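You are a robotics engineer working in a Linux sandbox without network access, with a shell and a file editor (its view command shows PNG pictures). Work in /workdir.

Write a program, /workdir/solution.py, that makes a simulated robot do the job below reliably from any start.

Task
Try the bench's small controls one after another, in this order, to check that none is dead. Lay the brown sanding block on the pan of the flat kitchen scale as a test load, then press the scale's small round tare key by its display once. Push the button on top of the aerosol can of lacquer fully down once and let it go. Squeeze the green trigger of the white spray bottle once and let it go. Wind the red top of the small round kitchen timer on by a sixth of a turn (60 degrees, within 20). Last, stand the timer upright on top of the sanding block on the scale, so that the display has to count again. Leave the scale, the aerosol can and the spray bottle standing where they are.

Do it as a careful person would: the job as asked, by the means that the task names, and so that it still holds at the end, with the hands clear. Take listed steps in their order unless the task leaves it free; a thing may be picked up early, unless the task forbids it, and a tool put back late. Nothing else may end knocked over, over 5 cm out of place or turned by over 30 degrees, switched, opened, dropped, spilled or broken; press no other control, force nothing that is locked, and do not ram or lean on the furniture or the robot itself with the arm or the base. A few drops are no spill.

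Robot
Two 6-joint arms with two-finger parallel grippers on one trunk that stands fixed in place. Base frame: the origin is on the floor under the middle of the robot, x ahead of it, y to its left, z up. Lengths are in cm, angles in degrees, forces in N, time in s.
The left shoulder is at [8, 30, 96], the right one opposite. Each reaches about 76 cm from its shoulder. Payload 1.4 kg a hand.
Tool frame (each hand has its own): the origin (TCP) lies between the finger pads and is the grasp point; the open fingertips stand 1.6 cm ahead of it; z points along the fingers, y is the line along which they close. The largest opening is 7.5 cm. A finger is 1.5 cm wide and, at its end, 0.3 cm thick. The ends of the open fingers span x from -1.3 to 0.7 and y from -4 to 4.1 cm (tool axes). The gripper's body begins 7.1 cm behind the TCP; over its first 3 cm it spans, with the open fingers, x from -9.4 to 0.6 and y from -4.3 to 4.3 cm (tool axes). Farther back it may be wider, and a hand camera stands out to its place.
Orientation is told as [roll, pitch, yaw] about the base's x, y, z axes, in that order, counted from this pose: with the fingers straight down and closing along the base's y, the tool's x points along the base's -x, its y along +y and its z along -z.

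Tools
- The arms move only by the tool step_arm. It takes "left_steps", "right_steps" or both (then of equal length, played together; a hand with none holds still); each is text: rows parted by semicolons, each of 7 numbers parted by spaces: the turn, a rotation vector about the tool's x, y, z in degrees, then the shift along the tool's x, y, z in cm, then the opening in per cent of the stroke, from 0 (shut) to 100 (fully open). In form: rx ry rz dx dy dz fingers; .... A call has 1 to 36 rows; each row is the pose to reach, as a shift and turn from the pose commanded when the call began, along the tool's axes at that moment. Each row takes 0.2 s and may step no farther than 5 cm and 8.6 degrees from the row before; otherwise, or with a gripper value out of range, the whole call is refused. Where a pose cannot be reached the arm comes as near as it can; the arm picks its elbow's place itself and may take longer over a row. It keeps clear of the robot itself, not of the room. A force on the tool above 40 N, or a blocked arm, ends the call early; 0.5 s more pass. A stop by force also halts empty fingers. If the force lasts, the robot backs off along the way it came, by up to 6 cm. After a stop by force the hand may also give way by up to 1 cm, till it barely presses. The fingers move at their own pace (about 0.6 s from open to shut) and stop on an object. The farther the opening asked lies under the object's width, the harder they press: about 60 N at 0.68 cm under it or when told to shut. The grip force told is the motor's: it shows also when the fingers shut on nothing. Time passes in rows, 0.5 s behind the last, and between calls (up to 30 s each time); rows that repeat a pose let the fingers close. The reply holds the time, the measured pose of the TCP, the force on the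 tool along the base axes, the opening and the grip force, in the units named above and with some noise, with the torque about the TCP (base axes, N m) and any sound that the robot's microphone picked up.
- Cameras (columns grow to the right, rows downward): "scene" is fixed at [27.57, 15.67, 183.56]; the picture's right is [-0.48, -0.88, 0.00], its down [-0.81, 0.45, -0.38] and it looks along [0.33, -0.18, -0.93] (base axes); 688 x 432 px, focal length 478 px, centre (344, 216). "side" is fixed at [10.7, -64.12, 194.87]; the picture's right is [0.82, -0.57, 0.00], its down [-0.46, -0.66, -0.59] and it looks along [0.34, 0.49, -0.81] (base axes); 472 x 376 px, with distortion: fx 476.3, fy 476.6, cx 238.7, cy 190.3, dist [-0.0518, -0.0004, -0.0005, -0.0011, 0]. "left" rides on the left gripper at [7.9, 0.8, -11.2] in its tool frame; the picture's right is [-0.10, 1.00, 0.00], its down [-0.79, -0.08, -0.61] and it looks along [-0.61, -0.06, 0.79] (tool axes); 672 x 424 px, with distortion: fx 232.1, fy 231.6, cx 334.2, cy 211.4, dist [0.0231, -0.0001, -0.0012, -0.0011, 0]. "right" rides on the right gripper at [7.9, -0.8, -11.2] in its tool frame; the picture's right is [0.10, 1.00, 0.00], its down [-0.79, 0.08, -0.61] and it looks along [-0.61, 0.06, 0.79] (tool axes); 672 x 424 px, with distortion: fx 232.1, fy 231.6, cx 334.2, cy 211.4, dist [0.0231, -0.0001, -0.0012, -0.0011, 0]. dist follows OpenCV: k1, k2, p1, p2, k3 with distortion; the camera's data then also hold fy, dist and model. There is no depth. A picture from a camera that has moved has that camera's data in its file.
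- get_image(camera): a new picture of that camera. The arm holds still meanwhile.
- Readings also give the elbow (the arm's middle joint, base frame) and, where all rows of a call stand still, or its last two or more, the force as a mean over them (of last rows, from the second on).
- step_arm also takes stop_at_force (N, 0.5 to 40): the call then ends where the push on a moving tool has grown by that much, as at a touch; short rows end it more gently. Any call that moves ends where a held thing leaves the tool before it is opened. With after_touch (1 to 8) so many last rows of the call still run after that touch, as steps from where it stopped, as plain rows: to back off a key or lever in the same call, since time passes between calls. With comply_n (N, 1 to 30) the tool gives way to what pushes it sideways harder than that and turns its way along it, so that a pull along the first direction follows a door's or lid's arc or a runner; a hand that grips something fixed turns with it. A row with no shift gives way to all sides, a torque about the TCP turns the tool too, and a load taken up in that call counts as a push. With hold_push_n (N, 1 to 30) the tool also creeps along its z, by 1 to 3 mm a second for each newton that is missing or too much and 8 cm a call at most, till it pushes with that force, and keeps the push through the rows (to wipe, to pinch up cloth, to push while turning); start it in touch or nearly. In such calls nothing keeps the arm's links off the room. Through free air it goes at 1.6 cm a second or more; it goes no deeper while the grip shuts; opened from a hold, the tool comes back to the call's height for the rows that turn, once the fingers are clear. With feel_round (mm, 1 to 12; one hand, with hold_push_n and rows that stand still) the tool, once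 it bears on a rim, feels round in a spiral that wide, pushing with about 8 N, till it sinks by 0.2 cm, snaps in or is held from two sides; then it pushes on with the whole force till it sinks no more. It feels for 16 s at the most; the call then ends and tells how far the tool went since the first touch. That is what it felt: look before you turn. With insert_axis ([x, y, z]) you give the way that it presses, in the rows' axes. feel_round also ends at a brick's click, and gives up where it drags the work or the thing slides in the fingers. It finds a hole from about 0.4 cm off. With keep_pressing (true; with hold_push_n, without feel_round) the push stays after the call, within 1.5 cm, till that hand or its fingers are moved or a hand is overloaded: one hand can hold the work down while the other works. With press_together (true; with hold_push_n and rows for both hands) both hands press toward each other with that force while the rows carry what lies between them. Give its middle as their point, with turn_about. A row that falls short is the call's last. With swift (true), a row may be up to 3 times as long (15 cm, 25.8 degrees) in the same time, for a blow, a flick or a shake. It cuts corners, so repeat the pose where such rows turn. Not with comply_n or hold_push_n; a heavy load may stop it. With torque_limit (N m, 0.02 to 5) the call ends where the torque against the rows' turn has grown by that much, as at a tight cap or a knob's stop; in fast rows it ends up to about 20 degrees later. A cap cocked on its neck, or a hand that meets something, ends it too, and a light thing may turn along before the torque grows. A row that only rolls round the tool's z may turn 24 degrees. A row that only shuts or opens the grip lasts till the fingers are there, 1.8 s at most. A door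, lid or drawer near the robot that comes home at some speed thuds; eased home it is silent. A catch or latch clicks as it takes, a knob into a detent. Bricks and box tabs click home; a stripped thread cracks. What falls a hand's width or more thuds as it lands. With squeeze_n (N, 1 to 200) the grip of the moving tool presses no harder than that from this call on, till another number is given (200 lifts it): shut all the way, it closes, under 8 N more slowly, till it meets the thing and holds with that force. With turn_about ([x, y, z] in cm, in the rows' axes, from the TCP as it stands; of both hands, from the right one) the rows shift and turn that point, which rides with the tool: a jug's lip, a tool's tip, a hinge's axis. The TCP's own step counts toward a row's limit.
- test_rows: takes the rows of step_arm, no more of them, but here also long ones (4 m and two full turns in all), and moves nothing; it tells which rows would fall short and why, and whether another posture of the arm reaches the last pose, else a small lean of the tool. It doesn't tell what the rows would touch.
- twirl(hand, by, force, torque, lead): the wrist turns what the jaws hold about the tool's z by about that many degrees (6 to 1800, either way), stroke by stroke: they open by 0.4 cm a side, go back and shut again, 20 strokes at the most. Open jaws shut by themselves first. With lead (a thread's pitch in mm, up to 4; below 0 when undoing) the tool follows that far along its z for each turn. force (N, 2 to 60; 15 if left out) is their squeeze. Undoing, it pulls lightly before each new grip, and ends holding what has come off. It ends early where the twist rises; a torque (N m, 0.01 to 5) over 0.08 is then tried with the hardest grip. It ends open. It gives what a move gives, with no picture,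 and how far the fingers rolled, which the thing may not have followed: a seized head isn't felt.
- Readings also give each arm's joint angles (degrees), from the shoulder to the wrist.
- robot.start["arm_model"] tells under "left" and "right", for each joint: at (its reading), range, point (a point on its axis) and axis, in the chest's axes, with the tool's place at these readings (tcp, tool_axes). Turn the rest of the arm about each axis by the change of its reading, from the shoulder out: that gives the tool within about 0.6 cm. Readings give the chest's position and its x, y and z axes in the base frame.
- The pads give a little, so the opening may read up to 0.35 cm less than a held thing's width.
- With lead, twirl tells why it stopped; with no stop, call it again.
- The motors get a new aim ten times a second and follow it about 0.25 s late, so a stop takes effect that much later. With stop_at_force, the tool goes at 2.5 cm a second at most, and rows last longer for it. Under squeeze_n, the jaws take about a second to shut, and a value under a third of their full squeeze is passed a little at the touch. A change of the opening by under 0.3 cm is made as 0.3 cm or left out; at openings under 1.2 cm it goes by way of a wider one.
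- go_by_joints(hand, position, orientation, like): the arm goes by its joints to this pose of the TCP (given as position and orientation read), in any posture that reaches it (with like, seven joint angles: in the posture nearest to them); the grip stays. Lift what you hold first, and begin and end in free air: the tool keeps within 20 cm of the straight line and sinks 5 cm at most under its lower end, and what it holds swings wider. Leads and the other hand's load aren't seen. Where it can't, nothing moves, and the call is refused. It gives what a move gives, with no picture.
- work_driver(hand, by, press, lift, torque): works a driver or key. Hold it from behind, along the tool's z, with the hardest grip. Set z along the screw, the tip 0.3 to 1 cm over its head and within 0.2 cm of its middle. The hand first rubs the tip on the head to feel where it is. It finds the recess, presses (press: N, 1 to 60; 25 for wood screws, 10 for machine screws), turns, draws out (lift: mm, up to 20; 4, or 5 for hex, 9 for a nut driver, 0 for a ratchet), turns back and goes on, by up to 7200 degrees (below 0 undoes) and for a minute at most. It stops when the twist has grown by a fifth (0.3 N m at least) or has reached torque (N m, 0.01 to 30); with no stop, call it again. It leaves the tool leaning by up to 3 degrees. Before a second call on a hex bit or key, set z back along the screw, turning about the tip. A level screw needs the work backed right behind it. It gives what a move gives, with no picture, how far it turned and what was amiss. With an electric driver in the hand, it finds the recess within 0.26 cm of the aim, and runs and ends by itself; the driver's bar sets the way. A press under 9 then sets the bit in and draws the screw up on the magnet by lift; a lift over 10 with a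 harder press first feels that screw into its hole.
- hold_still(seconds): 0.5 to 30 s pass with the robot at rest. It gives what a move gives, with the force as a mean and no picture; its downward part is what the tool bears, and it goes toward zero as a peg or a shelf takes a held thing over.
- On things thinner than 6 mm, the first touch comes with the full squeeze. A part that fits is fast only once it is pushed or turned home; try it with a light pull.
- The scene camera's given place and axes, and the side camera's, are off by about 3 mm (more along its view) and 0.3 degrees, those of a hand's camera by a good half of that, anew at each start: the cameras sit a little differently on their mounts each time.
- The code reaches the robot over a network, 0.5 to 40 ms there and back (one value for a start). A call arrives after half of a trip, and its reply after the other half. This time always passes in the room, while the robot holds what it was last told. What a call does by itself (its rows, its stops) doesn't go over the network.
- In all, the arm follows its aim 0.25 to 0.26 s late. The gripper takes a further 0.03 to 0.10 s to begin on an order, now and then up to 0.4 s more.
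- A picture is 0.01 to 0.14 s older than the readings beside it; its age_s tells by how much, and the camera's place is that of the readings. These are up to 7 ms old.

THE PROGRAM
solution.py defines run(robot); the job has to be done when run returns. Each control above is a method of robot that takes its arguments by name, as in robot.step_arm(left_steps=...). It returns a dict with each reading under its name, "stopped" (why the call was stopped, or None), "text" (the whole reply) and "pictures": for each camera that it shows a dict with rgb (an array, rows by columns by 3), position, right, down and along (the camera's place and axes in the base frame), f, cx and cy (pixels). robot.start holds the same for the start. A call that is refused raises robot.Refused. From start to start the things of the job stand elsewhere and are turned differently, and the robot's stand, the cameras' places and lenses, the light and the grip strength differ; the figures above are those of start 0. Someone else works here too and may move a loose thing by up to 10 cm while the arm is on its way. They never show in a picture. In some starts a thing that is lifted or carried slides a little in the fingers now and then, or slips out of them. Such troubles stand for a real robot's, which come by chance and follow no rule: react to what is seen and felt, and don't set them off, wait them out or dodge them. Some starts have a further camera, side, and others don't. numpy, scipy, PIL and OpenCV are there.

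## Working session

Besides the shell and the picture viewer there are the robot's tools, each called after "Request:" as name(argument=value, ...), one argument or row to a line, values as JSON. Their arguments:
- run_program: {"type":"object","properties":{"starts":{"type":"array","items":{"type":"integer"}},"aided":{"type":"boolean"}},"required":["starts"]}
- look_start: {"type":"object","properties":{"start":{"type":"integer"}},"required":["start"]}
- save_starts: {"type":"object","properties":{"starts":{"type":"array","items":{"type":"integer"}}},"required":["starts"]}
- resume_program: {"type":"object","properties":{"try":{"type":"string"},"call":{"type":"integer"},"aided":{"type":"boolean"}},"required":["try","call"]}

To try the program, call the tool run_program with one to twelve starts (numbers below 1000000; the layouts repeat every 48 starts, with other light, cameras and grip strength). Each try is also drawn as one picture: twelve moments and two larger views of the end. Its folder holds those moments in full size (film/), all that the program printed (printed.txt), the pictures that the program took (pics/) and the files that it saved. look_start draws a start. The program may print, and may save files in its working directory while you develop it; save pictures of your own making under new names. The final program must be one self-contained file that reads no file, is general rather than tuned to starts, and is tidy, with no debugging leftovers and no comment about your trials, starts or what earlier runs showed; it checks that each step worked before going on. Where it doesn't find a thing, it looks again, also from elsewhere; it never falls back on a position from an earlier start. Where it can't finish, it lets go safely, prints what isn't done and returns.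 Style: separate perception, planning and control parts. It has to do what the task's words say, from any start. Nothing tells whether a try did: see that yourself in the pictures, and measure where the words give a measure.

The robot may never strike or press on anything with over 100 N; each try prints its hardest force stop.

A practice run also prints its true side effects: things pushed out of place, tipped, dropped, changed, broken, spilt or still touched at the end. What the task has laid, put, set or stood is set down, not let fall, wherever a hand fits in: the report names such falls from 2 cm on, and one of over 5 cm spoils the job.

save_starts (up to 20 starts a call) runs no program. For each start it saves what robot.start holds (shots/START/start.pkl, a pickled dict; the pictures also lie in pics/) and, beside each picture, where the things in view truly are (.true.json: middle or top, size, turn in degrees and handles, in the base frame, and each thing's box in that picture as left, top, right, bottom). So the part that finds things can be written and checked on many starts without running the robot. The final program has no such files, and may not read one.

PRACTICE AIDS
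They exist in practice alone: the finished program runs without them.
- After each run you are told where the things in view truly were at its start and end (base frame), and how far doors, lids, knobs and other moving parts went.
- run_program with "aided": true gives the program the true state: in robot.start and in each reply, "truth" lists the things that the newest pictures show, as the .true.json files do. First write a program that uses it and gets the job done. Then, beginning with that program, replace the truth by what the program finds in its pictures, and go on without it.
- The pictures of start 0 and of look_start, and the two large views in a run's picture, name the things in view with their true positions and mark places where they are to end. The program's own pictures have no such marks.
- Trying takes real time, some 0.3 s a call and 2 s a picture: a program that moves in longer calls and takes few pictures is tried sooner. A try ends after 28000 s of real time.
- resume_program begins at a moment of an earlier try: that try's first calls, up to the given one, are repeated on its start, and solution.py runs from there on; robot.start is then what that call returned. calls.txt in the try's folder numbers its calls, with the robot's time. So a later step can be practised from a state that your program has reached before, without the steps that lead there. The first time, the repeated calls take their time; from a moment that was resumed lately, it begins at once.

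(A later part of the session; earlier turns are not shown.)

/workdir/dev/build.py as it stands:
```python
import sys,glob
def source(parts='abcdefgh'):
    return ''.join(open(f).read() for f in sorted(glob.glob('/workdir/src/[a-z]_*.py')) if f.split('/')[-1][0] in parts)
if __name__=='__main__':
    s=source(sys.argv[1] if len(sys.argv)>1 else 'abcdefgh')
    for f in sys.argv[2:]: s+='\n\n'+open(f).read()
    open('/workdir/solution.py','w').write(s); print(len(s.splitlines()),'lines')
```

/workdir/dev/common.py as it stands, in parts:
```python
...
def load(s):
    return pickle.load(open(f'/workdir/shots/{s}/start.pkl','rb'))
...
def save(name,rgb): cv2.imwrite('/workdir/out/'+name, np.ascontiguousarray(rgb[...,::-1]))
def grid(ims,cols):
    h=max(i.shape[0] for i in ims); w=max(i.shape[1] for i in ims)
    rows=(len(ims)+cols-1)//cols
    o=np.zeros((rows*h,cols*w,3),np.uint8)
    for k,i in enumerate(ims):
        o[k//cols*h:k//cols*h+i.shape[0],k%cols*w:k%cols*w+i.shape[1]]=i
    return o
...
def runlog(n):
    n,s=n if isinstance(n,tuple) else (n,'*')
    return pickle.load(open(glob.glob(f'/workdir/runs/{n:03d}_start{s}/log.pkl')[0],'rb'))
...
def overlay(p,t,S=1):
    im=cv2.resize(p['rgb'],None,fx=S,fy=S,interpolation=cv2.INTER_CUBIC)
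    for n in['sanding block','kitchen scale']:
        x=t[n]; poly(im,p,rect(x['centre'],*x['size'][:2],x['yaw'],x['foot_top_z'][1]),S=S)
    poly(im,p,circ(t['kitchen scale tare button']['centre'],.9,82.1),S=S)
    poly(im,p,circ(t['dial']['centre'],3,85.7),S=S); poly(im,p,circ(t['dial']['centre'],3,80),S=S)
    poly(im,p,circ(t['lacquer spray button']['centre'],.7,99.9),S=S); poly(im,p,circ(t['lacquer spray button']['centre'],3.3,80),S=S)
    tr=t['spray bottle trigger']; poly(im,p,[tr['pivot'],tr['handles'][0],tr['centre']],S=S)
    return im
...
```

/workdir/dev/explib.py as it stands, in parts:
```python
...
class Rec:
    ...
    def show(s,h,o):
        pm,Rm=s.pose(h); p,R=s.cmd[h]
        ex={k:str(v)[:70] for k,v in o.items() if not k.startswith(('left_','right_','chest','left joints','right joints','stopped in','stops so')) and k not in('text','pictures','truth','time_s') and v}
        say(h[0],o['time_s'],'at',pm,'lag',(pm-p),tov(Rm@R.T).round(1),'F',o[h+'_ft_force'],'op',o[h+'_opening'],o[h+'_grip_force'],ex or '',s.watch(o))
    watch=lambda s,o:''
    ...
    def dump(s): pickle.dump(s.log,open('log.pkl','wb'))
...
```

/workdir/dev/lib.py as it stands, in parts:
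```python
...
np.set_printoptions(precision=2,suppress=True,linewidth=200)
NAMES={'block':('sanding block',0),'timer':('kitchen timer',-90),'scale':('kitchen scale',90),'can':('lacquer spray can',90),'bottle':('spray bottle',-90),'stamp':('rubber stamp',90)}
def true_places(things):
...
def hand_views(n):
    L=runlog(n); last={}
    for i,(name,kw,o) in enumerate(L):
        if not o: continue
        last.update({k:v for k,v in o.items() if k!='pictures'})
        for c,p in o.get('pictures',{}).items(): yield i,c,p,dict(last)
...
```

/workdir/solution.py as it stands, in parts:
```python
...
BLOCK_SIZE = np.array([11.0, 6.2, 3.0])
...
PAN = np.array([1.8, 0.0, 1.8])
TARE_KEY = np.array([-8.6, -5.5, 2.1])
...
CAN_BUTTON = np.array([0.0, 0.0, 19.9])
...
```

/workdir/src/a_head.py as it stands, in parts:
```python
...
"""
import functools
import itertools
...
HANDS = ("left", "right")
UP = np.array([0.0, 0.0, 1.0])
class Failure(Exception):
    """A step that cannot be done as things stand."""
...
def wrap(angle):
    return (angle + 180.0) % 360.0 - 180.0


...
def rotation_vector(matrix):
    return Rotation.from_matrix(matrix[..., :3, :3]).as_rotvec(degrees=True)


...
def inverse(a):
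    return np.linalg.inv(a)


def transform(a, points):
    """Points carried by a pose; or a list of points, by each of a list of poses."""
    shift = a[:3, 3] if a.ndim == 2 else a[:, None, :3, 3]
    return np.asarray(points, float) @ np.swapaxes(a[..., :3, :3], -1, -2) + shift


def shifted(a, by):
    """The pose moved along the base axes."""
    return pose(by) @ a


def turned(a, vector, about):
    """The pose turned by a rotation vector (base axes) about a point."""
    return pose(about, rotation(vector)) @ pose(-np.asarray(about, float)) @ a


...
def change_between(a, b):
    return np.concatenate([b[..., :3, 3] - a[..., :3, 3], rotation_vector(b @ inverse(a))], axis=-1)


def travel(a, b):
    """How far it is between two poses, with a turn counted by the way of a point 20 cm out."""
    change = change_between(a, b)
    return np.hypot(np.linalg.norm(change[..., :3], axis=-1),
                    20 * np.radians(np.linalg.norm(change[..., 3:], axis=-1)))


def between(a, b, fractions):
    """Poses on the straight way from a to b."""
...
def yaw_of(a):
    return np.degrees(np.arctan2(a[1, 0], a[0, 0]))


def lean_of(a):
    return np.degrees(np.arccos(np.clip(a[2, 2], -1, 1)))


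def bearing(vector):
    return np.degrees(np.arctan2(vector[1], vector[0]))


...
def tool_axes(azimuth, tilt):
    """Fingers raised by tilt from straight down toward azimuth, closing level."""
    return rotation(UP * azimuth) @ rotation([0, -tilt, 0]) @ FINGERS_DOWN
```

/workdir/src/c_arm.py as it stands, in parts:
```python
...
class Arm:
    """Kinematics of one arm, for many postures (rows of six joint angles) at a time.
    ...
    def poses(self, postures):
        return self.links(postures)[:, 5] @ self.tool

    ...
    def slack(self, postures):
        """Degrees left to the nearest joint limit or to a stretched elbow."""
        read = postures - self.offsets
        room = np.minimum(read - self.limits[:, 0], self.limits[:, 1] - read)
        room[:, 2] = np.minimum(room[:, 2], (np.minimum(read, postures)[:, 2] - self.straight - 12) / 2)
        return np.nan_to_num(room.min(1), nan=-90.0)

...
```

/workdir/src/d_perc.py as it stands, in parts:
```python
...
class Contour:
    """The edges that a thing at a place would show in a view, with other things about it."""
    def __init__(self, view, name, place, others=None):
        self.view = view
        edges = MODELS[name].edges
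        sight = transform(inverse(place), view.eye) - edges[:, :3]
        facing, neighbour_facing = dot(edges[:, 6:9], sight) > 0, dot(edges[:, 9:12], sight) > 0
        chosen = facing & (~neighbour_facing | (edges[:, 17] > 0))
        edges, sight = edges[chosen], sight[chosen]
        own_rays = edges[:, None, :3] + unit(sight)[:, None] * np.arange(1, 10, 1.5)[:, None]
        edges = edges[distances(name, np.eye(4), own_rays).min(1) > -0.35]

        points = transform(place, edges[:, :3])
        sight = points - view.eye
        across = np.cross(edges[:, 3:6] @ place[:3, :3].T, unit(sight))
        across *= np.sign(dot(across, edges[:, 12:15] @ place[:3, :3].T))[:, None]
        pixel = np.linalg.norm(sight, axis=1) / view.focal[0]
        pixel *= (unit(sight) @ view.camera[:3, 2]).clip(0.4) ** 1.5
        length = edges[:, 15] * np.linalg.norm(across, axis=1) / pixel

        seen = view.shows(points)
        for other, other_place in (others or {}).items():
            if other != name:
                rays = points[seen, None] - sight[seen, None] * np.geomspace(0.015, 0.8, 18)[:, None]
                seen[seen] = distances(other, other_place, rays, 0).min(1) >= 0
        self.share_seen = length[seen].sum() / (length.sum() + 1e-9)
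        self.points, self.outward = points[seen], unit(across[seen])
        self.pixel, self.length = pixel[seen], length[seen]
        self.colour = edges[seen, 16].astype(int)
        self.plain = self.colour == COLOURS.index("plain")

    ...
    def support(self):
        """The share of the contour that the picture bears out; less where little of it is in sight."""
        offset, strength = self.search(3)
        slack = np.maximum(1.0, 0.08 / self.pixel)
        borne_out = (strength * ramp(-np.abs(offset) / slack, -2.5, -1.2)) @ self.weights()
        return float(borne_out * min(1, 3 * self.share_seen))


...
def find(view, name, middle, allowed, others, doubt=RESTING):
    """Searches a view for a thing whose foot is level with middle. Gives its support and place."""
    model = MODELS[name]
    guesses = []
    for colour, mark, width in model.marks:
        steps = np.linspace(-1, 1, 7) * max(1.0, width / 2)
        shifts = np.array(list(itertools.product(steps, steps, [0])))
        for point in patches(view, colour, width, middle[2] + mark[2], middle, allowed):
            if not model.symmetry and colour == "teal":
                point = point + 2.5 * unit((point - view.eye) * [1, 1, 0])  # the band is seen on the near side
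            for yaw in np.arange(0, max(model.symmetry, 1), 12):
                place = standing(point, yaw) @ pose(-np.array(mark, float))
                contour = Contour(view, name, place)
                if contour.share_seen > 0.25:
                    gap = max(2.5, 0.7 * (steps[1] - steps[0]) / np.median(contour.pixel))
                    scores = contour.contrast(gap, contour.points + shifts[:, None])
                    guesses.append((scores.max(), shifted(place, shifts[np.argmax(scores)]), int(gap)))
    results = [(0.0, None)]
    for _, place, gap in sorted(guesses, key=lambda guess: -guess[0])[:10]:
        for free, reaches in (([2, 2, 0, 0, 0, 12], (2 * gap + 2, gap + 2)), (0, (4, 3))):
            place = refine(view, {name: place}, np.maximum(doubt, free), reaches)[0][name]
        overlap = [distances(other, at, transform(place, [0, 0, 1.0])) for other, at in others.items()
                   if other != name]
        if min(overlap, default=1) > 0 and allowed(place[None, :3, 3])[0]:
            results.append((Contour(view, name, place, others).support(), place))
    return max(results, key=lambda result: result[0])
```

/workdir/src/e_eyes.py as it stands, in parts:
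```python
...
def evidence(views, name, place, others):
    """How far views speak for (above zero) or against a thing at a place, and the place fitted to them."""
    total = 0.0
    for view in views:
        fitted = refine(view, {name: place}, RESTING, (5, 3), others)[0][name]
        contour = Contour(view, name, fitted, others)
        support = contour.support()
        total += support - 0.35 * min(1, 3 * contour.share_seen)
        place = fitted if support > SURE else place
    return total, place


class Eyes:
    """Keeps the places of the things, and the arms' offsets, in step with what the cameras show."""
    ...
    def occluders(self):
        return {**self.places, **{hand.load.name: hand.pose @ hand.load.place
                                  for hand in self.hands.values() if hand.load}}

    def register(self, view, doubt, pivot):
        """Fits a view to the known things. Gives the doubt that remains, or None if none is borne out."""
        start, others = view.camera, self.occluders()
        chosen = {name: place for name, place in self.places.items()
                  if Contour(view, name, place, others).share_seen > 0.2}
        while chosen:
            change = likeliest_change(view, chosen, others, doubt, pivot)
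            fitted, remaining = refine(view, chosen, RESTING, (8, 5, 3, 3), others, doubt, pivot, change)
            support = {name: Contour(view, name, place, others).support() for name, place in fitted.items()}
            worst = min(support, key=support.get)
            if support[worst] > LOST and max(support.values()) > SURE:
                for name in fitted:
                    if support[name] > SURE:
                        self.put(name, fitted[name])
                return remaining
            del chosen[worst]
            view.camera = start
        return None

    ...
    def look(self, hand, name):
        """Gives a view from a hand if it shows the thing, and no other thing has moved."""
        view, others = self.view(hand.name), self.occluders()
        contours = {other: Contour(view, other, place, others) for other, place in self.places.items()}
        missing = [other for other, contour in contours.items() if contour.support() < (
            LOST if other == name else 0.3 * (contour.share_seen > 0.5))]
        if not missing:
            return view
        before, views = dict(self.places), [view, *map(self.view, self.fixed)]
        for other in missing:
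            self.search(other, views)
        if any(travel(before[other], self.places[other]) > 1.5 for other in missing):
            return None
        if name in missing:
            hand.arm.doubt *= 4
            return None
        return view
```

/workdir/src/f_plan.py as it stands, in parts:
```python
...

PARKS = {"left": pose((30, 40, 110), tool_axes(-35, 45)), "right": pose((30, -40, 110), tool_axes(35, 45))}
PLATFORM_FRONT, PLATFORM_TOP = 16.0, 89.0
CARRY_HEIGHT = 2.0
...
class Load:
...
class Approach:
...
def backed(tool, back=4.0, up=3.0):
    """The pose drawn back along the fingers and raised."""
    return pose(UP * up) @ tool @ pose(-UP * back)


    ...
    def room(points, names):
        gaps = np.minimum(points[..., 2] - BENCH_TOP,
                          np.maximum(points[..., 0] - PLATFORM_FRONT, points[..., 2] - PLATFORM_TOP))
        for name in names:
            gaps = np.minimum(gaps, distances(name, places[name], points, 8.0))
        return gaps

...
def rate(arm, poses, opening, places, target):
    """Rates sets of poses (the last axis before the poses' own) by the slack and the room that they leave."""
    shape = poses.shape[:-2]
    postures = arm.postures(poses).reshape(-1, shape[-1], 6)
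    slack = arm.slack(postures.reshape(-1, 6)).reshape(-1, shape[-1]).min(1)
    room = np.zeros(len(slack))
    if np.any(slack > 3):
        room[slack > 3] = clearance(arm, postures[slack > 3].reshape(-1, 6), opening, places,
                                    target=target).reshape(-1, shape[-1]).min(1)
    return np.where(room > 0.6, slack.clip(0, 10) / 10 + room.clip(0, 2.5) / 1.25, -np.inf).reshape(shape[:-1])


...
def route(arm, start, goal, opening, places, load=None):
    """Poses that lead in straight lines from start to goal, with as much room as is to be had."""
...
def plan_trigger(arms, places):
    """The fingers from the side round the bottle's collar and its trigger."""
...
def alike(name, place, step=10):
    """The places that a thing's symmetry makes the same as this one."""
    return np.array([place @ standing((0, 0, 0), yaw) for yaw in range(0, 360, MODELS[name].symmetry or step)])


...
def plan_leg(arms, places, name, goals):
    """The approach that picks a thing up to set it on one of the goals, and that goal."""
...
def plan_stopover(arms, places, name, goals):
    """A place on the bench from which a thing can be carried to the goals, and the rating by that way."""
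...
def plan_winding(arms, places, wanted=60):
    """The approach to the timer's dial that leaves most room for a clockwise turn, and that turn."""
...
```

```bash
cd /workdir; 
python3 - <<'E'
p=open('/workdir/src/f_plan.py').read()
p=p.replace('pose((30, 40, 110), tool_axes(-35, 45)), "right": pose((30, -40, 110), tool_axes(35, 45))','pose((32, 36, 108), tool_axes(-22, 44)), "right": pose((32, -36, 108), tool_axes(22, 44))')
p=p.replace('''    return np.where(room > 0.6, slack.clip(0, 10) / 10 + room.clip(0, 2.5) / 1.25, -np.inf).reshape(shape[:-1])
''','''    crooked = np.abs(postures[:, -1, 4] - 90) / 250
    rating = slack.clip(0, 10) / 10 + room.clip(0, 2.5) / 1.25 - crooked
    return np.where(room > 0.6, rating, -np.inf).reshape(shape[:-1])
''')
open('/workdir/src/f_plan.py','w').write(p)
E
cat > src/g_control.py <<'E'
# =============================================================================
# Control
# =============================================================================

class Interrupted(Exception):
    """The robot ended a move early."""


class Hand:
    """Moves one soft arm and its gripper. Its command is the aim plus a lead that overcomes friction."""

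    FRICTION = np.array([0.2, 0.7, 0.6, 0.45, 0.3, 0.3])  # the lead that a moving joint needs

    def __init__(self, robot, name, readings):
        self.robot, self.name, self.readings = robot, name, readings
        self.arm = Arm(robot.start, name)
        self.fingers, self.load, self.heard = 100.0, None, []
        self.resync()

    @property
    def reading(self):
        return np.array(self.readings[f"{self.name}_joint angles"], float)[Arm.JOINTS]

    @property
    def posture(self):
        return self.reading + self.arm.offsets

    @property
    def pose(self):
        return self.arm.poses(self.posture)[0]

    @property
    def aimed_pose(self):
        return self.arm.poses(self.aim + self.arm.offsets)[0]

    @property
    def opening(self):
        return float(np.clip(self.readings[f"{self.name}_opening"], 0, STROKE))

    def balls(self):
        centres, radii = self.arm.balls(self.posture, self.opening)
        return np.c_[centres[0], radii]

    def resync(self):
        """Makes the command the pose that is read, so that it is known again."""
        self.aim, self.lead, self.command = self.reading, np.zeros(6), self.reading
        with contextlib.suppress(self.robot.Refused):
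            self.readings.update(self.robot.go_by_joints(
                hand=self.name, position=self.readings[f"{self.name}_position"],
                orientation=self.readings[f"{self.name}_orientation"]))

    def send(self, commands, **options):
        """Plays commanded joint angles as rows, with long steps split."""
        rows = [self.command]
        for command in commands:
            change = change_between(*self.arm.poses([rows[-1], command]))
            count = 1 + int(max(np.linalg.norm(change[:3]) / 4.5, np.linalg.norm(change[3:]) / 7))
            rows.extend(np.linspace(rows[-1], command, count + 1)[1:])
        for chunk in np.array_split(np.array(rows[1:]), (len(rows) + 34) // 36):
            steps = inverse(self.arm.poses(self.command)) @ self.arm.poses(chunk)
            table = np.c_[rotation_vector(steps), steps[:, :3, 3], np.full(len(steps), self.fingers)]
            text = ";".join(" ".join(f"{value:.3f}" for value in row) for row in table)
            reply = self.robot.step_arm(**{f"{self.name}_steps": text}, **options)
            self.readings.update(reply)
            self.command = chunk[-1]
            self.heard.append(str(reply.get("heard", "")))
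            trouble = reply["stopped"] or next((key for key in reply if "out of reach" in key), None)
            if trouble:
                self.resync()
                raise Interrupted(trouble)

    def commands(self, poses, pushes=0.0, at=None):
        """The commands that lead the hand through poses while it bears down at a point (or its TCP)."""
        postures = self.arm.postures(poses)
        if np.isnan(postures).any():
            raise Interrupted("a pose on the way is out of reach")
        commands = []
        for tool, posture, push in zip(poses, postures, np.broadcast_to(pushes, len(poses))):
            aim = posture - self.arm.offsets
            self.lead = np.clip(self.lead + 3 * (aim - self.aim), -self.FRICTION, self.FRICTION)
            self.aim = aim
            strain = self.arm.strain(posture, -push * UP, tool[:3, 3] if at is None else at)
            commands.append(aim + self.lead + strain)
        return commands

    def follow(self, poses, pace=2.0, push=0.0):
        """Goes through poses in straight lines, easing in and out, at pace cm a row on average."""
        path = []
        for a, b in zip([self.aimed_pose, *poses], poses):
            phases = np.linspace(0, np.pi, int(travel(a, b) / pace) + 4)[1:]
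            path.extend(between(a, b, (1 - np.cos(phases)) / 2))
        self.send(self.commands(np.array(path + path[-1:] * 2), push))

    def settle(self, goal, tolerance=0.12):
        """Corrects the command until the joints are read at the goal."""
        self.aim = self.arm.postures(goal)[0] - self.arm.offsets
        for _ in range(4):
            change = change_between(self.pose, goal)
            if np.linalg.norm(change * [1, 1, 1, 0.12, 0.12, 0.12]) < tolerance:
                break
            error, strain = self.aim - self.reading, self.command - self.reading
            way = np.sign(error)
            lead = way * np.clip(strain * way, 0.6 * self.FRICTION, 2 * self.FRICTION)
            command = np.where(np.abs(error) > 0.06, self.aim + lead, self.command)
            self.send(np.linspace(self.command, command, 3)[[1, 2, 2, 2]])
        self.lead = np.clip(self.command - self.aim, -self.FRICTION, self.FRICTION)

    def bear_down(self, tool, pushes, at=None):
        """Stays at a pose while the downward push takes these values, a row each."""
        self.send(self.commands(np.array([tool] * len(pushes)), pushes, at))

    def set_fingers(self, opening, squeeze=40):
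        if self.fingers != 100 * opening / STROKE:
            self.fingers = 100 * opening / STROKE
            self.send([self.command] * 7, squeeze_n=squeeze)

    def clicked(self):
        """Whether a click was heard since this was last asked."""
        heard, self.heard = self.heard, []
        return any("click" in sound for sound in heard)


E
cat > src/h_job.py <<'E'
# =============================================================================
# The job
# =============================================================================

class Job:
    """The steps of the bench check, each of which makes sure that it has worked."""

    def __init__(self, robot):
        readings = dict(robot.start)
        self.hands = {name: Hand(robot, name, readings) for name in HANDS}
        self.arms = {name: hand.arm for name, hand in self.hands.items()}
        self.eyes = Eyes(robot, self.hands)
        self.places = self.eyes.places
        self.parked = set()

    # ---- getting about ----

    def go(self, hand, goal):
        """Takes a hand to a pose by a free way, after the other one has made room."""
        self.parked.discard(hand.name)
        way = route(hand.arm, hand.aimed_pose, goal, hand.opening, self.places, hand.load)
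        hand.follow(way, pace=1.2 if hand.load else 2.0)

    def park(self, name):
        if name not in self.parked:
            self.go(self.hands[name], PARKS[name])
            self.parked.add(name)

    def take_turn(self, name):
        """The hand that is to work next; the other one makes room."""
        for other in set(HANDS) - {name}:
            self.park(other)
        return self.hands[name]

    def survey(self):
        """Finds the things, first from where the hands begin and then with the hands out of the way."""
        self.eyes.survey([*self.eyes.fixed, *HANDS])
        left = self.hands["left"]
        left.follow([shifted(left.pose, 7 * UP)])
        self.park("left")
        self.eyes.survey([*self.eyes.fixed, "left"])
        self.park("right")
        missing = self.eyes.survey([*self.eyes.fixed, *HANDS])
        if set(missing) - {"stamp"}:
            raise Failure(f"cannot find the {missing[0]}")

    def reach(self, name, plan):
        """Brings a hand to the standoff of a planned approach to a thing, in sight of it."""
        for _ in range(5):
            approach = plan()
            hand, planned_for = self.take_turn(approach.hand), self.places[name]
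            self.go(hand, self.places[name] @ approach.standoff)
            hand.set_fingers(approach.opening)
            if self.eyes.look(hand, name) and travel(planned_for, self.places[name]) < 2.5:
                return hand, approach
        raise Failure(f"cannot get a clear sight of the {name}")

    def close_in(self, hand, name, standoff, work):
        """Goes from the standoff to a pose at a thing. Gives the view from there, or None after backing off."""
        start = self.places[name] @ standoff
        hand.follow([start, self.places[name] @ work], pace=0.7)
        for _ in range(3):
            goal = self.places[name] @ work
            if travel(hand.pose, goal) > 1.5:
                break
            hand.settle(goal)
            view = self.eyes.look(hand, name)
            if not view:
                break
            if np.linalg.norm(change_between(hand.pose, self.places[name] @ work)[:3]) < 0.25:
                return view
        hand.follow([start], pace=0.7)
        return None

    # ---- carrying ----

    def rests_on(self, name, base, point):
        """Whether a thing stands upright close to a point of another."""
        offset = transform(inverse(self.places[base]), self.places[name][:3, 3]) - point
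        return np.linalg.norm(offset[:2]) < 1.5 and abs(offset[2]) < 0.6 and lean_of(self.places[name]) < 6

    def plan_carry(self, name, base, point):
        """Plans the next leg of a thing's way to a point of another. Notes where that leg ends."""
        approach, goal = plan_leg(self.arms, self.places, name, alike("timer", self.places[base] @ pose(point)))
        self.goal = base, inverse(self.places[base]) @ goal
        if approach.rating < 1.6:
            rating, spots = plan_stopover(self.arms, self.places, name,
                                          alike("timer", self.places[base] @ pose(point)))
            if rating > approach.rating + 0.3:
                approach, goal = plan_leg(self.arms, self.places, name, spots)
                self.goal = None, goal
        if not np.isfinite(approach.rating):
            raise Failure(f"no hand can carry the {name}")
        return approach

    def pick(self, name, hand, approach):
        if not self.close_in(hand, name, approach.standoff, approach.work):
            return False
        hand.set_fingers(0)
        if not 5.6 < hand.opening < 6.6:
            return False
        hand.load = Load(name, inverse(hand.pose) @ self.places.pop(name))
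        hand.follow([shifted(hand.aimed_pose, CARRY_HEIGHT * UP)], pace=0.7)
        return True

    def put(self, hand, base, goal):
        """Carries the load over its goal, aligns it by sight and sets it down."""
        def tool(height):
            return pose(UP * height) @ (self.places[base] @ goal if base else goal) @ inverse(hand.load.place)

        for _ in range(5):
            self.go(hand, tool(CARRY_HEIGHT))
            hand.settle(tool(CARRY_HEIGHT), 0.2)
            seen = self.eyes.look(hand, base)
            if hand.opening < 5.6:
                raise Interrupted("the load has slipped out")
            if seen and travel(hand.pose, tool(CARRY_HEIGHT)) < 1.2:
                break
        else:
            raise Failure(f"cannot align the {hand.load.name}")
        hand.follow([tool(1.0), tool(-0.5)], pace=0.4)

    def let_go(self, hand):
        """Opens the fingers and draws them back."""
        if hand.load:
            load, hand.load = hand.load, None
            self.eyes.put(load.name, hand.pose @ load.place)
        hand.set_fingers(STROKE)
        hand.follow([backed(hand.pose)], pace=0.8)

    def carry(self, name, base, point):
        """Sets a thing on a point of another."""
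        for _ in range(8):
            hand, approach = self.reach(name, lambda: self.plan_carry(name, base, point))
            try:
                if self.pick(name, hand, approach):
                    self.put(hand, *self.goal)
            except Interrupted as reason:
                print(reason)
            if hand.fingers < 100:
                self.let_go(hand)
            if (self.eyes.look(hand, name) or self.eyes.look(hand, name)) and self.rests_on(name, base, point):
                return
        raise Failure(f"the {name} will not stay on the {base}")

    # ---- the controls ----

    def press(self, name, plan, point, pushes):
        """Presses a button down once with the shut fingers; tries again only if it has not clicked."""
        for _ in range(4):
            hand, approach = self.reach(name, lambda: plan(self.arms, self.places))
            hover = shifted(approach.work, 0.9 * UP)
            if not self.close_in(hand, name, approach.standoff, hover):
                continue
            place = self.places[name]
            hand.clicked()
            hand.follow([place @ approach.work], pace=0.4)
            hand.bear_down(place @ approach.work, pushes, transform(place, point))
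            hand.follow([place @ shifted(hover, UP), place @ approach.standoff], pace=1.0)
            if hand.clicked():
                return
        raise Failure(f"the button of the {name} does not click")

    def lay_block(self):
        self.carry("block", "scale", PAN)

    def press_tare(self):
        self.press("scale", plan_key, TARE_KEY, [2, 4, 5, 5])

    def push_can(self):
        self.press("can", plan_button, CAN_BUTTON, [4, 8, 12, 15, 15, 15, 15, 12, 8])

    def squeeze_trigger(self):
        for _ in range(4):
            hand, approach = self.reach("bottle", lambda: plan_trigger(self.arms, self.places))
            if not self.close_in(hand, "bottle", approach.standoff, approach.work):
                continue
            hand.clicked()
            hand.set_fingers(0, squeeze=35)
            squeezed = hand.clicked() or 5.0 < hand.opening < 5.5
            hand.set_fingers(STROKE)
            hand.follow([self.places["bottle"] @ approach.standoff], pace=0.7)
            if squeezed:
                return
        raise Failure("the trigger does not give")

    def plan_wind(self):
        approach, self.stroke = plan_winding(self.arms, self.places)
        if not np.isfinite(approach.rating):
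            raise Failure("no hand can turn the timer")
        return approach

    def twist(self, hand, angle, push):
        """Turns the timer's dial clockwise. Pushed down, its body stays; lifted, it turns along."""
        hand.set_fingers(0)
        start, axis = hand.aimed_pose, self.places["timer"][:3, 3]
        end = turned(start, -angle * UP, axis)
        if push:
            hand.bear_down(start, np.linspace(0, push, 5)[1:])
            hand.follow([end], pace=0.8, push=push)
            hand.bear_down(end, np.linspace(push, 0, 5)[[1, 2, 3, 4, 4]])
        else:
            hand.follow([shifted(start, 0.4 * UP), shifted(end, 0.4 * UP), end], pace=1.0)
        self.let_go(hand)

    def wind_timer(self):
        """Winds stroke by stroke and reads the dial; first turns the timer till its pointer is in sight."""
        wound, approach = 0.0, None
        for _ in range(24):
            hand, approach = self.reach("timer", self.plan_wind)
            view = self.close_in(hand, "timer", approach.standoff, approach.work)
            if not view:
                continue
            reading = dial_reading(view, self.places["timer"])
            if reading is None:
                self.twist(hand, self.stroke, 0)
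                continue
            wound += (reading - wound + 30) % 60 - 30
            print("wound", wound)
            if wound > 56:
                self.let_go(hand)
                return
            angle = min(self.stroke, 35, 66 - wound)
            self.twist(hand, angle, 12)
            wound += 0.6 * angle
        raise Failure("the dial does not turn")

    def stand_timer(self):
        self.carry("timer", "block", BLOCK_SIZE * UP)

    def finish(self):
        for name in HANDS:
            self.park(name)


def run(robot):
    job = Job(robot)
    steps = [job.survey, job.lay_block, job.press_tare, job.push_can, job.squeeze_trigger, job.wind_timer,
             job.stand_timer, job.finish]
    for step in steps:
        step()
E
sed -i 's/^import functools/import contextlib\nimport functools/' src/a_head.py
cat > dev/wrap.py <<'E'
import pickle, time, traceback
np.set_printoptions(precision=2,suppress=True,linewidth=220)
_run=run
_LOG=[]; _OUT=open('out.txt','w'); _TRUTH={}; _T=[0]
def say(*a): print('%5.1f #%d'%(_T[0],len(_LOG)-1),*a,file=_OUT,flush=True)
class _Rec:
    def __init__(s,r): s.r=r; s.start=r.start; s.Refused=r.Refused; _LOG.append(('start',{},r.start)); s.note(r.start)
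    def note(s,o):
        for t in o.get('truth',[]): _TRUTH[t['name']]=t
        _T[0]=o.get('time_s',_T[0])
    def __getattr__(s,n):
        def f(**k):
            try: o=getattr(s.r,n)(**k)
            except s.r.Refused as e: _LOG.append((n,k,None)); say('REFUSED',n,e); raise
            _LOG.append((n,k,o)); s.note(o)
            if o.get('stopped'): say('STOP',o['stopped'])
            if o.get('heard'): say('HEARD',o['heard'])
            return o
        return f
def _trace(cls,name,fmt):
    f=getattr(cls,name)
    def g(*a,**k):
        r=f(*a,**k); x=fmt(r,*a,**k)
        if x: say(name,x)
        return r
    setattr(cls,name,g)
def _pl(n,p): return '%s(%.1f,%.1f,%.1f|%d%s)'%(n[:2],*p[:3,3],yaw_of(p),'' if lean_of(p)<1 else ' lean%d'%lean_of(p))
def _tool(p):
    z=p[:3,2]; return '(%.1f,%.1f,%.1f az%d t%d)'%(*p[:3,3],bearing(z-p[:3,0]),np.degrees(np.arccos(-z[2])))
def _tr():
    out=[]
    for k,n in(('sanding block','bl'),('kitchen timer','ti')):
        t=_TRUTH.get(k)
        if t: out.append('%s%s|%d,%d'%(n,t['centre'],t['yaw'],t['tilt']))
    return ' '.join(out+[str(_TRUTH[k]['now']) for k in('dial','kitchen scale tare button','lacquer spray button','spray bottle trigger') if k in _TRUTH])
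_offs={}
def _view(r,s,c):
    o=s.occluders(); t=' '.join('%s%.2f'%(n[:2],C.support()) for n,p in o.items() for C in[Contour(r,n,p,o)] if C.share_seen>.2)
    if c in HANDS:
        h=s.hands[c]; d=change_between(h.arm.poses(h.reading+_offs.get(c,0))[0],h.pose); _offs[c]=h.arm.offsets
        t+=' d=%s'%d.round(1)
        if h.load: t+=' load '+_pl(h.load.name,h.pose@h.load.place)
    return c+' '+t
_trace(Eyes,'view',_view)
_trace(Eyes,'search',lambda r,s,n,v:'%s %s'%(n,_pl(n,s.places[n]) if r else 'NOT FOUND'))
_trace(Eyes,'survey',lambda r,s,*a:' '.join(_pl(n,p) for n,p in s.places.items()))
_trace(Eyes,'look',lambda r,s,h,n,*a:'%s %s  T %s'%('ok' if r else 'NO',_pl(n,s.places[n]) if n else '',_tr()))
_trace(Hand,'follow',lambda r,s,p,*a,**k:'%s %d %s lag %s'%(s.name[0],len(p),_tool(p[-1]),change_between(p[-1],s.pose).round(1)))
_trace(Hand,'settle',lambda r,s,p,*a,**k:'%s'%change_between(p,s.pose))
_trace(Hand,'bear_down',lambda r,s,p,*a,**k:'%s F %s T %s'%(change_between(p,s.pose),s.readings[s.name+'_ft_force'],_tr()))
_trace(Hand,'set_fingers',lambda r,s,*a,**k:'%s %.2f T %s'%(a,s.opening,_tr()))
_dr=dial_reading
def dial_reading(*a):
    r=_dr(*a); say('dial',r,_tr()); return r
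for _n in('lay_block','press_tare','push_can','squeeze_trigger','wind_timer','stand_timer'): _trace(Job,_n,lambda r,s:'========== DONE')
def run(robot):
    try: _run(_Rec(robot))
    except Exception: say(traceback.format_exc()); print(traceback.format_exc()[-400:])
    finally:
        say('cpu',time.process_time()); pickle.dump(_LOG,open('log.pkl','wb'))
E
python3 dev/build.py abcdefgh dev/wrap.py
```

```text
1546 lines
```

Request:
run_program(
  starts=[0],
  aided=true,
)

```text
start 0: the program ran to its end; ended at 97 s after 62 calls; force stops 0; side effects: sanding block is still touched; picture: runs/015_start0/film.png
truly, at the start (base frame, cm): sanding block middle [57.6, 15.8, 81.5], turned 18.0 degrees; kitchen scale pan top [61.8, 0.0, 81.8], turned -90.0 degrees; kitchen scale tare button middle [51.4, -5.5, 81.9], slid to -0.0 (shut 0.0, open 0.2); lacquer spray button middle [70.0, -18.0, 99.2], slid to -0.0 (shut 0.0, open 0.3); spray bottle trigger middle [55.0, -29.9, 102.5], turned to -0.0 degrees (shut 0.0, open 20.0); dial middle [65.3, 30.0, 84.8], turned to 0.0 degrees (shut 0.0, open 355.0); kitchen timer middle [65.3, 30.0, 81.7], turned -104.0 degrees; rubber stamp middle [53.0, 25.0, 83.9], turned -90.0 degrees; spray bottle middle [55.0, -26.3, 93.5], turned 90.0 degrees; kitchen scale middle [60.0, 0.0, 80.9], turned -90.0 degrees; middle table drawer middle [66.1, 50.0, 70.1], slid to 0.0 (shut 0.0, open 32.0); lacquer spray can middle [70.0, -18.0, 89.0], turned -90.0 degrees; right table drawer middle [66.1, -0.5, 70.1], slid to 0.0 (shut 0.0, open 32.0)
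truly, at the end (base frame, cm): sanding block middle [61.9, 0.2, 85.3], turned -11.0 degrees; kitchen scale pan top [61.8, 0.0, 81.8], turned -90.0 degrees; kitchen scale tare button middle [51.4, -5.5, 81.9], slid to -0.0 (shut 0.0, open 0.2); lacquer spray button middle [70.0, -18.0, 99.2], slid to -0.0 (shut 0.0, open 0.3); spray bottle trigger middle [55.0, -29.9, 102.5], turned to -0.0 degrees (shut 0.0, open 20.0); dial middle [65.3, 30.0, 84.8], turned to 0.0 degrees (shut 0.0, open 355.0); kitchen timer middle [65.3, 30.0, 81.7], turned -104.0 degrees; kitchen scale middle [60.0, 0.0, 80.9], turned -90.0 degrees; right table drawer middle [66.1, -0.5, 70.1], slid to 0.0 (shut 0.0, open 32.0); lacquer spray can middle [70.0, -18.0, 89.0], turned -90.0 degrees; rubber stamp middle [53.0, 25.0, 83.9], turned -90.0 degrees; spray bottle middle [55.0, -26.3, 93.5], turned 90.0 degrees; drying batten middle [105.0, -3.0, 80.9], turned -88.0 degrees
truly, parts that move: kitchen scale tare button slides from 0 (shut) to 2 (open) mm: -0 at the start, -0 to -0 on the way, -0 at the end; lacquer spray button slides from 0 (shut) to 3 (open) mm: -0 at the start, -0 to -0 on the way, -0 at the end; spray bottle trigger turns from 0 (shut) to 20 (open) degrees: -0 at the start, -0 to -0 on the way, -0 at the end; dial turns from 0 (shut) to 355 (open) degrees: 0 at the start, 0 to 0 on the way, 0 at the end; middle table drawer slides from 0 (shut) to 320 (open) mm: 0 at the start, 0 to 0 on the way, 0 at the end; right table drawer slides from 0 (shut) to 320 (open) mm: 0 at the start, 0 to 0 on the way, 0 at the end
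g
    r=f(*a,**k); x=fmt(r,*a,**k)
  File "solution.py", line 1408, in lay_block
    self.carry("block", "scale", PAN)
    ~~~~~~~~~~^^^^^^^^^^^^^^^^^^^^^^^
  File "solution.py", line 1380, in carry
    self.put(hand, *self.goal)
    ~~~~~~~~^^^^^^^^^^^^^^^^^^
  File "solution.py", line 1363, in put
    raise Failure(f"cannot align the {hand.load.name}")
<run_path>.Failure: cannot align the block
```

```bash
cd /workdir; cut -c1-210 runs/015_start0/out.txt | head -75
```

```text
  1.5 #3 view scene 
  1.5 #3 search scale sc(60.1,-0.4,80.0|0)
  1.5 #3 search block bl(57.7,15.5,80.0|18)
  1.5 #3 search timer ti(65.4,29.7,80.0|0)
  1.5 #3 search can ca(70.2,-18.6,80.0|0)
  1.5 #3 search bottle bo(55.1,-26.7,80.0|1)
  1.5 #3 search stamp st(53.1,24.7,80.0|179)
  1.5 #4 view side sc0.76 bl0.96 ti0.78 ca0.56 bo0.64 st0.95
  1.5 #5 view left sc0.91 ca0.85 st0.67 d=[ 0.  -0.3 -0.1  0.3  1.7 -4. ]
  1.5 #6 view right sc0.91 bl0.97 ti0.86 st0.66 d=[-0.3 -0.5  0.1  1.1 -1.4  1.1]
  1.5 #6 survey sc(60.1,-0.3,80.0|0) bl(57.8,15.4,80.0|19) ti(65.6,29.7,80.0|0) ca(70.2,-18.6,80.0|0) bo(55.1,-26.3,80.0|0) st(53.0,24.6,80.0|179)
  8.9 #7 follow l 1 (39.9,29.8,95.5 az-4 t1) lag [-0.  -0.   0.2  0.  -0.   0.1]
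 12.6 #8 follow l 1 (32.0,36.0,108.0 az-22 t43) lag [-0.3 -0.2 -0.1 -0.2  0.3 -0. ]
 12.6 #9 view scene sc0.95 bl1.00 ti0.72 ca0.67 bo0.63 st0.85
 12.6 #10 view side sc0.75 bl0.97 ti0.76 ca0.56 bo0.64 st0.94
 12.6 #11 view left sc0.91 bl1.00 ti0.74 ca0.76 bo0.50 st0.55 d=[-0.3 -0.1 -0.2  0.   0.3  0.1]
 12.6 #11 survey sc(60.1,-0.4,80.0|0) bl(57.9,15.5,80.0|19) ti(65.5,29.9,80.0|0) ca(70.2,-18.6,80.0|0) bo(55.1,-26.3,80.0|0) st(53.1,24.7,80.0|179)
 18.7 #12 follow r 1 (32.0,-36.0,108.0 az22 t43) lag [-0.2  0.1  0.2 -0.2 -0.4 -0.2]
 18.7 #13 view scene sc0.95 bl1.00 ti0.72 ca0.67 bo0.62 st0.85
 18.7 #14 view side sc0.76 bl0.97 ti0.76 ca0.55 bo0.63 st0.96
 18.7 #15 view left sc0.92 bl1.00 ti0.75 ca0.77 bo0.48 st0.56 d=[-0.  -0.   0.   0.1 -0.1  0.1]
 18.7 #16 view right sc0.87 bl0.86 ti0.84 ca0.56 bo0.83 st0.58 d=[-0.2  0.3  0.2  1.1  0.3 -0.2]
 18.7 #16 survey sc(60.0,-0.4,80.0|0) bl(58.0,15.6,80.0|19) ti(65.7,29.8,80.0|0) ca(70.2,-18.5,80.0|0) bo(55.3,-25.9,80.0|0) st(53.2,24.8,80.0|179)
 26.6 #17 follow l 1 (55.4,14.6,89.1 az19 t45) lag [-0.1 -0.  -0.1 -0.   0.2 -0.3]
 26.6 #17 set_fingers (7.5,) 7.49 T bl[57.6, 15.8, 81.5]|18,0 ti[65.3, 30.0, 81.7]|-104,0 0.0 -0.0 -0.0 -0.0
 26.6 #18 view left bl1.00 ti0.80 st0.72 d=[ 0.5  0.6 -0.1  0.5  0.2  0.1]
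 26.6 #18 look ok bl(57.8,15.5,80.0|18)  T bl[57.6, 15.8, 81.5]|18,0 ti[65.3, 30.0, 81.7]|-104,0 0.0 -0.0 -0.0 -0.0
 31.0 #19 follow l 2 (57.8,15.5,83.2 az18 t45) lag [-0.1 -0.1  0.  -0.1 -0.  -0.1]
 36.3 #23 settle [ 0.13 -0.14  0.02 -0.05 -0.14 -0.01]
 36.3 #24 view left bl1.00 ti0.79 st0.85 d=[ 0.1 -0.  -0.   0.2 -0.  -0.2]
 36.3 #24 look ok bl(57.6,15.6,80.0|18)  T bl[57.6, 15.8, 81.5]|18,0 ti[65.3, 30.0, 81.7]|-104,0 0.0 -0.0 -0.0 -0.0
 37.8 #25 settle [ 0.04 -0.   -0.04 -0.08 -0.1   0.12]
 37.8 #26 view left bl0.99 ti0.85 st0.87 d=[-0.1 -0.1 -0.1  0.   0.1 -0.1]
 37.8 #26 look ok bl(57.6,15.6,80.0|18)  T bl[57.6, 15.8, 81.5]|18,0 ti[65.3, 30.0, 81.7]|-104,0 0.0 -0.0 -0.0 -0.0
 40.5 #27 set_fingers (0,) 6.12 T bl[57.6, 15.7, 81.5]|18,0 ti[65.3, 30.0, 81.7]|-104,0 0.0 -0.0 -0.0 -0.0
 42.5 #28 follow l 1 (57.5,15.4,85.1 az18 t44) lag [-0.2  0.  -0.4  0.   0.6 -0. ]
 47.9 #29 follow l 2 (61.7,-0.5,86.8 az-10 t45) lag [-0.2  0.1 -0.1  0.1  0.6  0.1]
 49.2 #30 settle [-0.04 -0.   -0.07  0.22  0.26 -0.07]
 49.2 #31 view left ca0.71 bl0.86 d=[ 0.1  0.1 -0.1 -0.  -0.   0.5] load bl(61.9,-0.4,83.7|-10 lean1)
 49.2 #32 view scene sc0.87 ti0.67 ca0.69 bo0.37 st0.84
 49.2 #33 view side sc0.82 ti0.86 ca0.56 bo0.61 bl0.63
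 49.2 #33 search scale sc(60.1,-0.2,80.0|0)
 49.2 #33 look NO sc(60.1,-0.2,80.0|0)  T bl[62.2, -0.1, 85.3]|-11,0 ti[65.3, 30.0, 81.7]|-104,0 0.0 -0.0 -0.0 -0.0
 56.8 #34 follow l 1 (61.8,-0.2,86.8 az-9 t43) lag [-0.1  0.1 -0.2  0.2  0.2  0.1]
 62.1 #38 settle [-0.21  0.05 -0.26  0.39  0.4  -0.12]
 62.1 #39 view left ca0.72 bl0.90 d=[-0.  -0.1 -0.1 -0.1  0.   0.1] load bl(61.6,-0.3,83.3|-10 lean1)
 62.1 #40 view scene sc0.86 ti0.68 ca0.69 bo0.48 st0.86
 62.1 #41 view side sc0.81 ti0.82 ca0.56 bo0.61 bl0.65
 62.1 #41 search scale sc(60.0,-0.1,80.0|0)
 62.1 #41 look NO sc(60.0,-0.1,80.0|0)  T bl[61.9, 0.0, 85.1]|-11,2 ti[65.3, 30.0, 81.7]|-104,0 0.0 -0.0 -0.0 -0.0
 69.7 #42 follow l 1 (61.7,-0.1,86.9 az-9 t44) lag [-0.4  0.1 -1.   0.7  1.4 -0.4]
 75.0 #46 settle [-0.14  0.17 -0.18  0.33  0.43  0.1 ]
 75.0 #47 view left ca0.70 bl0.88 d=[-0.  -0.  -0.1  0.   0.1 -0. ] load bl(61.6,-0.0,83.5|-10)
 75.0 #48 view scene sc0.85 ti0.68 ca0.69 bo0.48 st0.86
 75.0 #49 view side sc0.82 ti0.84 ca0.56 bo0.62 bl0.67
 75.0 #49 search scale sc(60.0,-0.1,80.0|0)
 75.0 #49 look NO sc(60.0,-0.1,80.0|0)  T bl[61.9, 0.3, 85.4]|-10,1 ti[65.3, 30.0, 81.7]|-104,0 0.0 -0.0 -0.0 -0.0
 82.3 #50 follow l 1 (61.7,-0.1,86.9 az-9 t45) lag [-0.3  0.2 -0.7  0.4  1.1 -0.1]
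 87.6 #54 settle [-0.03  0.17 -0.26  0.09  0.41 -0.06]
 87.6 #55 view left ca0.69 bl0.92 d=[ 0.1 -0.1  0.2 -0.1 -0.2 -0.1] load bl(61.9,0.0,83.8|-9 lean1)
 87.6 #56 view scene sc0.87 ti0.68 ca0.68 bo0.50 st0.85
 87.6 #57 view side sc0.81 ti0.85 ca0.56 bo0.61 bl0.77
 87.6 #57 search scale sc(60.0,-0.1,80.0|0)
 87.6 #57 look NO sc(60.0,-0.1,80.0|0)  T bl[62.0, 0.2, 85.5]|-10,1 ti[65.3, 30.0, 81.7]|-104,0 0.0 -0.0 -0.0 -0.0
 95.2 #58 follow l 1 (61.7,-0.1,86.8 az-10 t43) lag [-0.2 -0.1 -0.2  0.3  0.2 -0.2]
 96.5 #59 settle [-0.05  0.07 -0.15 -0.05  0.46  0.  ]
 96.5 #60 view left ca0.72 bl0.89 d=[-0.1 -0.  -0.1  0.1  0.1  0.1] load bl(61.6,-0.1,83.5|-10 lean1)
 96.5 #61 view scene sc0.86 ti0.67 ca0.68 bo0.49 st0.84
 96.5 #62 view side sc0.80 ti0.85 ca0.56 bo0.60 bl0.69
 96.5 #62 search scale sc(60.0,-0.0,80.0|0)
 96.5 #62 look NO sc(60.0,-0.0,80.0|0)  T bl[61.9, 0.2, 85.3]|-11,2 ti[65.3, 30.0, 81.7]|-104,0 0.0 -0.0 -0.0 -0.0
 96.5 #62 Traceback (most recent call last):
  File "solution.py", line 1543, in run
    try: _run(_Rec(robot))
         ~~~~^^^^^^^^^^^^^
```

```bash
cd /workdir; export OMP_NUM_THREADS=1 OPENBLAS_NUM_THREADS=1; cat > dev/show.py <<'E'
from lib import *
run=(int(sys.argv[1]),sys.argv[2]); L=runlog(run); ims=[]
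for i in map(int,sys.argv[3:]):
    p=list(L[i][2]['pictures'].values())[0]; im=p['rgb'].copy(); cv2.putText(im,str(i),(5,15),0,.5,(255,0,255),1); ims.append(im)
save('z.png',grid(ims,min(2,len(ims))))
E
python3 dev/show.py 15 0 18 24 31 15
```

```text
(no output)
```

View /workdir/out/z.png

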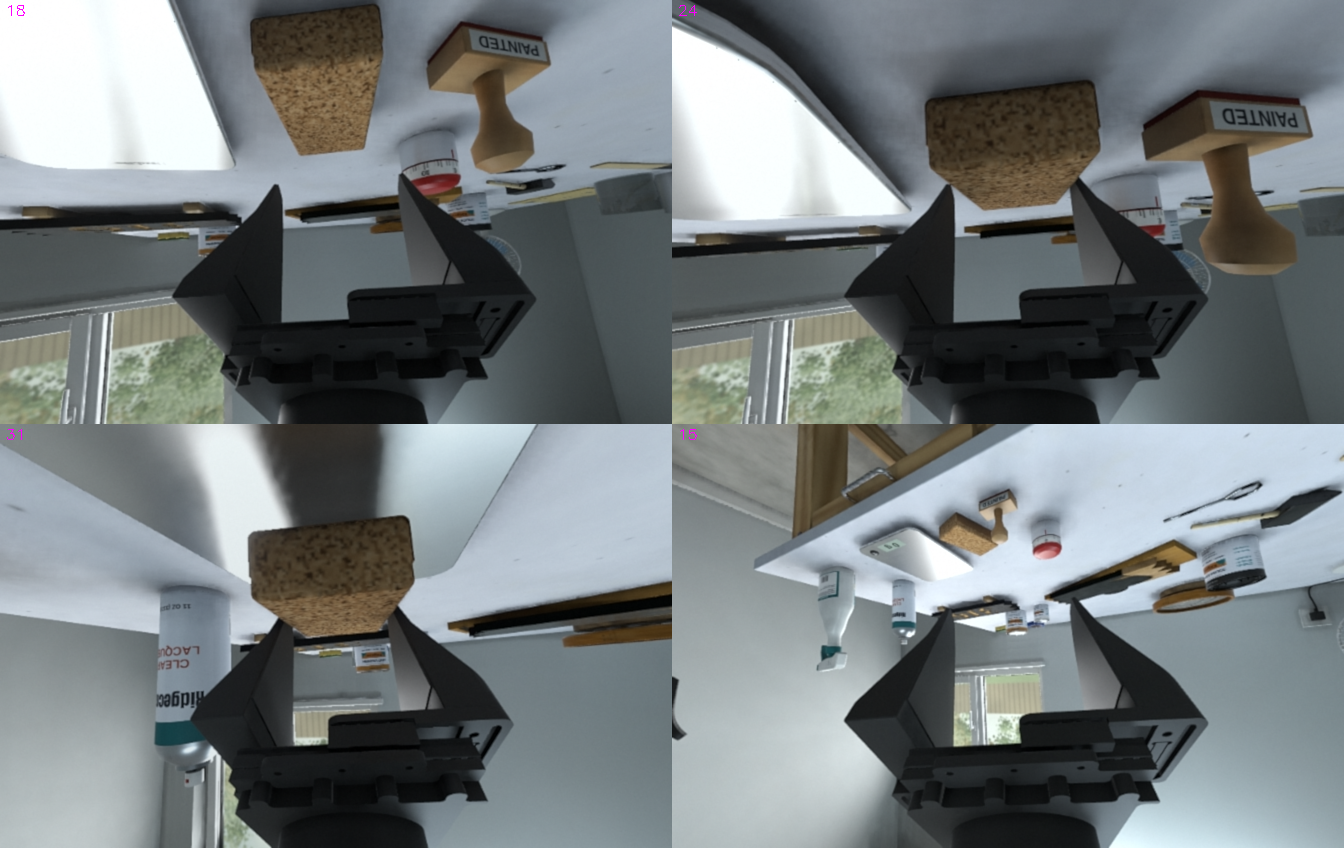

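```bash
cd /workdir; python3 - <<'E'
def sub(f,*pairs):
    s=open('/workdir/'+f).read()
    for a,b in zip(pairs[::2],pairs[1::2]):
        assert s.count(a)>=1,(f,a); s=s.replace(a,b)
    open('/workdir/'+f,'w').write(s)
import inspect
open('/workdir/dev/ed.py','w').write('''def sub(f,*pairs):
    s=open('/workdir/'+f).read()
    for a,b in zip(pairs[::2],pairs[1::2]):
        assert s.count(a)>=1,(f,a); s=s.replace(a,b)
    open('/workdir/'+f,'w').write(s)
def span(f,a,b,new):
    s=open('/workdir/'+f).read(); i=s.index(a); j=s.index(b,i) if b else len(s)
    open('/workdir/'+f,'w').write(s[:i]+new+s[j:])
''')
sub('src/d_perc.py','        self.share_seen = length[seen].sum() / (length.sum() + 1e-9)\n','        self.in_sight = min(1.0, length[seen].sum() / min(length.sum() / 3 + 1e-9, 300))  # 1: enough to judge by\n',
 'borne_out * min(1, 3 * self.share_seen)','borne_out * self.in_sight','contour.share_seen > 0.25','contour.in_sight > 0.75')
sub('src/e_eyes.py','0.35 * min(1, 3 * contour.share_seen)','0.35 * contour.in_sight','.share_seen > 0.2}','.in_sight > 0.6}','0.3 * (contour.share_seen > 0.5)','0.25 * (contour.in_sight == 1)')
sub('dev/wrap.py','C.share_seen>.2','C.in_sight>.6',"_dr=dial_reading","""import sys
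_trace(Hand,'send',lambda r,s,*a,**k:sys._getframe(2).f_code.co_name in('settle','follow') and '   lead %s err %s'%(s.command-s.aim,s.reading-s.aim))
_dr=dial_reading""")
sub('src/g_control.py','''            strain = self.arm.strain(posture, -push * UP, tool[:3, 3] if at is None else at)
            commands.append(aim + self.lead + strain)
''','''            force = UP * (self.LOAD_WEIGHT * bool(self.load) - push)
            self.strain = self.arm.strain(posture, force, tool[:3, 3] if at is None else at)
            commands.append(aim + self.lead + self.strain)
''','''a moving joint needs
''','''a moving joint needs
    LOAD_WEIGHT = 0.8
''','''        self.aim, self.lead, self.command = self.reading, np.zeros(6), self.reading
''','''        self.aim, self.command = self.reading, self.reading
        self.lead, self.strain = np.zeros(6), np.zeros(6)
''','''            error, strain = self.aim - self.reading, self.command - self.reading
            way = np.sign(error)
            lead = way * np.clip(strain * way, 0.6 * self.FRICTION, 2 * self.FRICTION)
            command = np.where(np.abs(error) > 0.06, self.aim + lead, self.command)
''','''            error = self.aim - self.reading
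            way = np.sign(error)
            lead = way * np.clip((self.command - self.strain - self.reading) * way, 0.6 * self.FRICTION,
                                 2.5 * self.FRICTION)
            command = np.where(np.abs(error) > 0.06, self.aim + lead + self.strain, self.command)
''','np.clip(self.command - self.aim, -self','np.clip(self.command - self.strain - self.aim, -self')
sub('src/h_job.py','''        for _ in range(5):
            self.go(hand, tool(CARRY_HEIGHT))
''','''        for attempt in range(5):
            self.go(hand, tool(CARRY_HEIGHT))
''','if seen and travel','if (seen or attempt > 1) and travel')
E
python3 dev/build.py abcdefgh dev/wrap.py
```

```text
1552 lines
```

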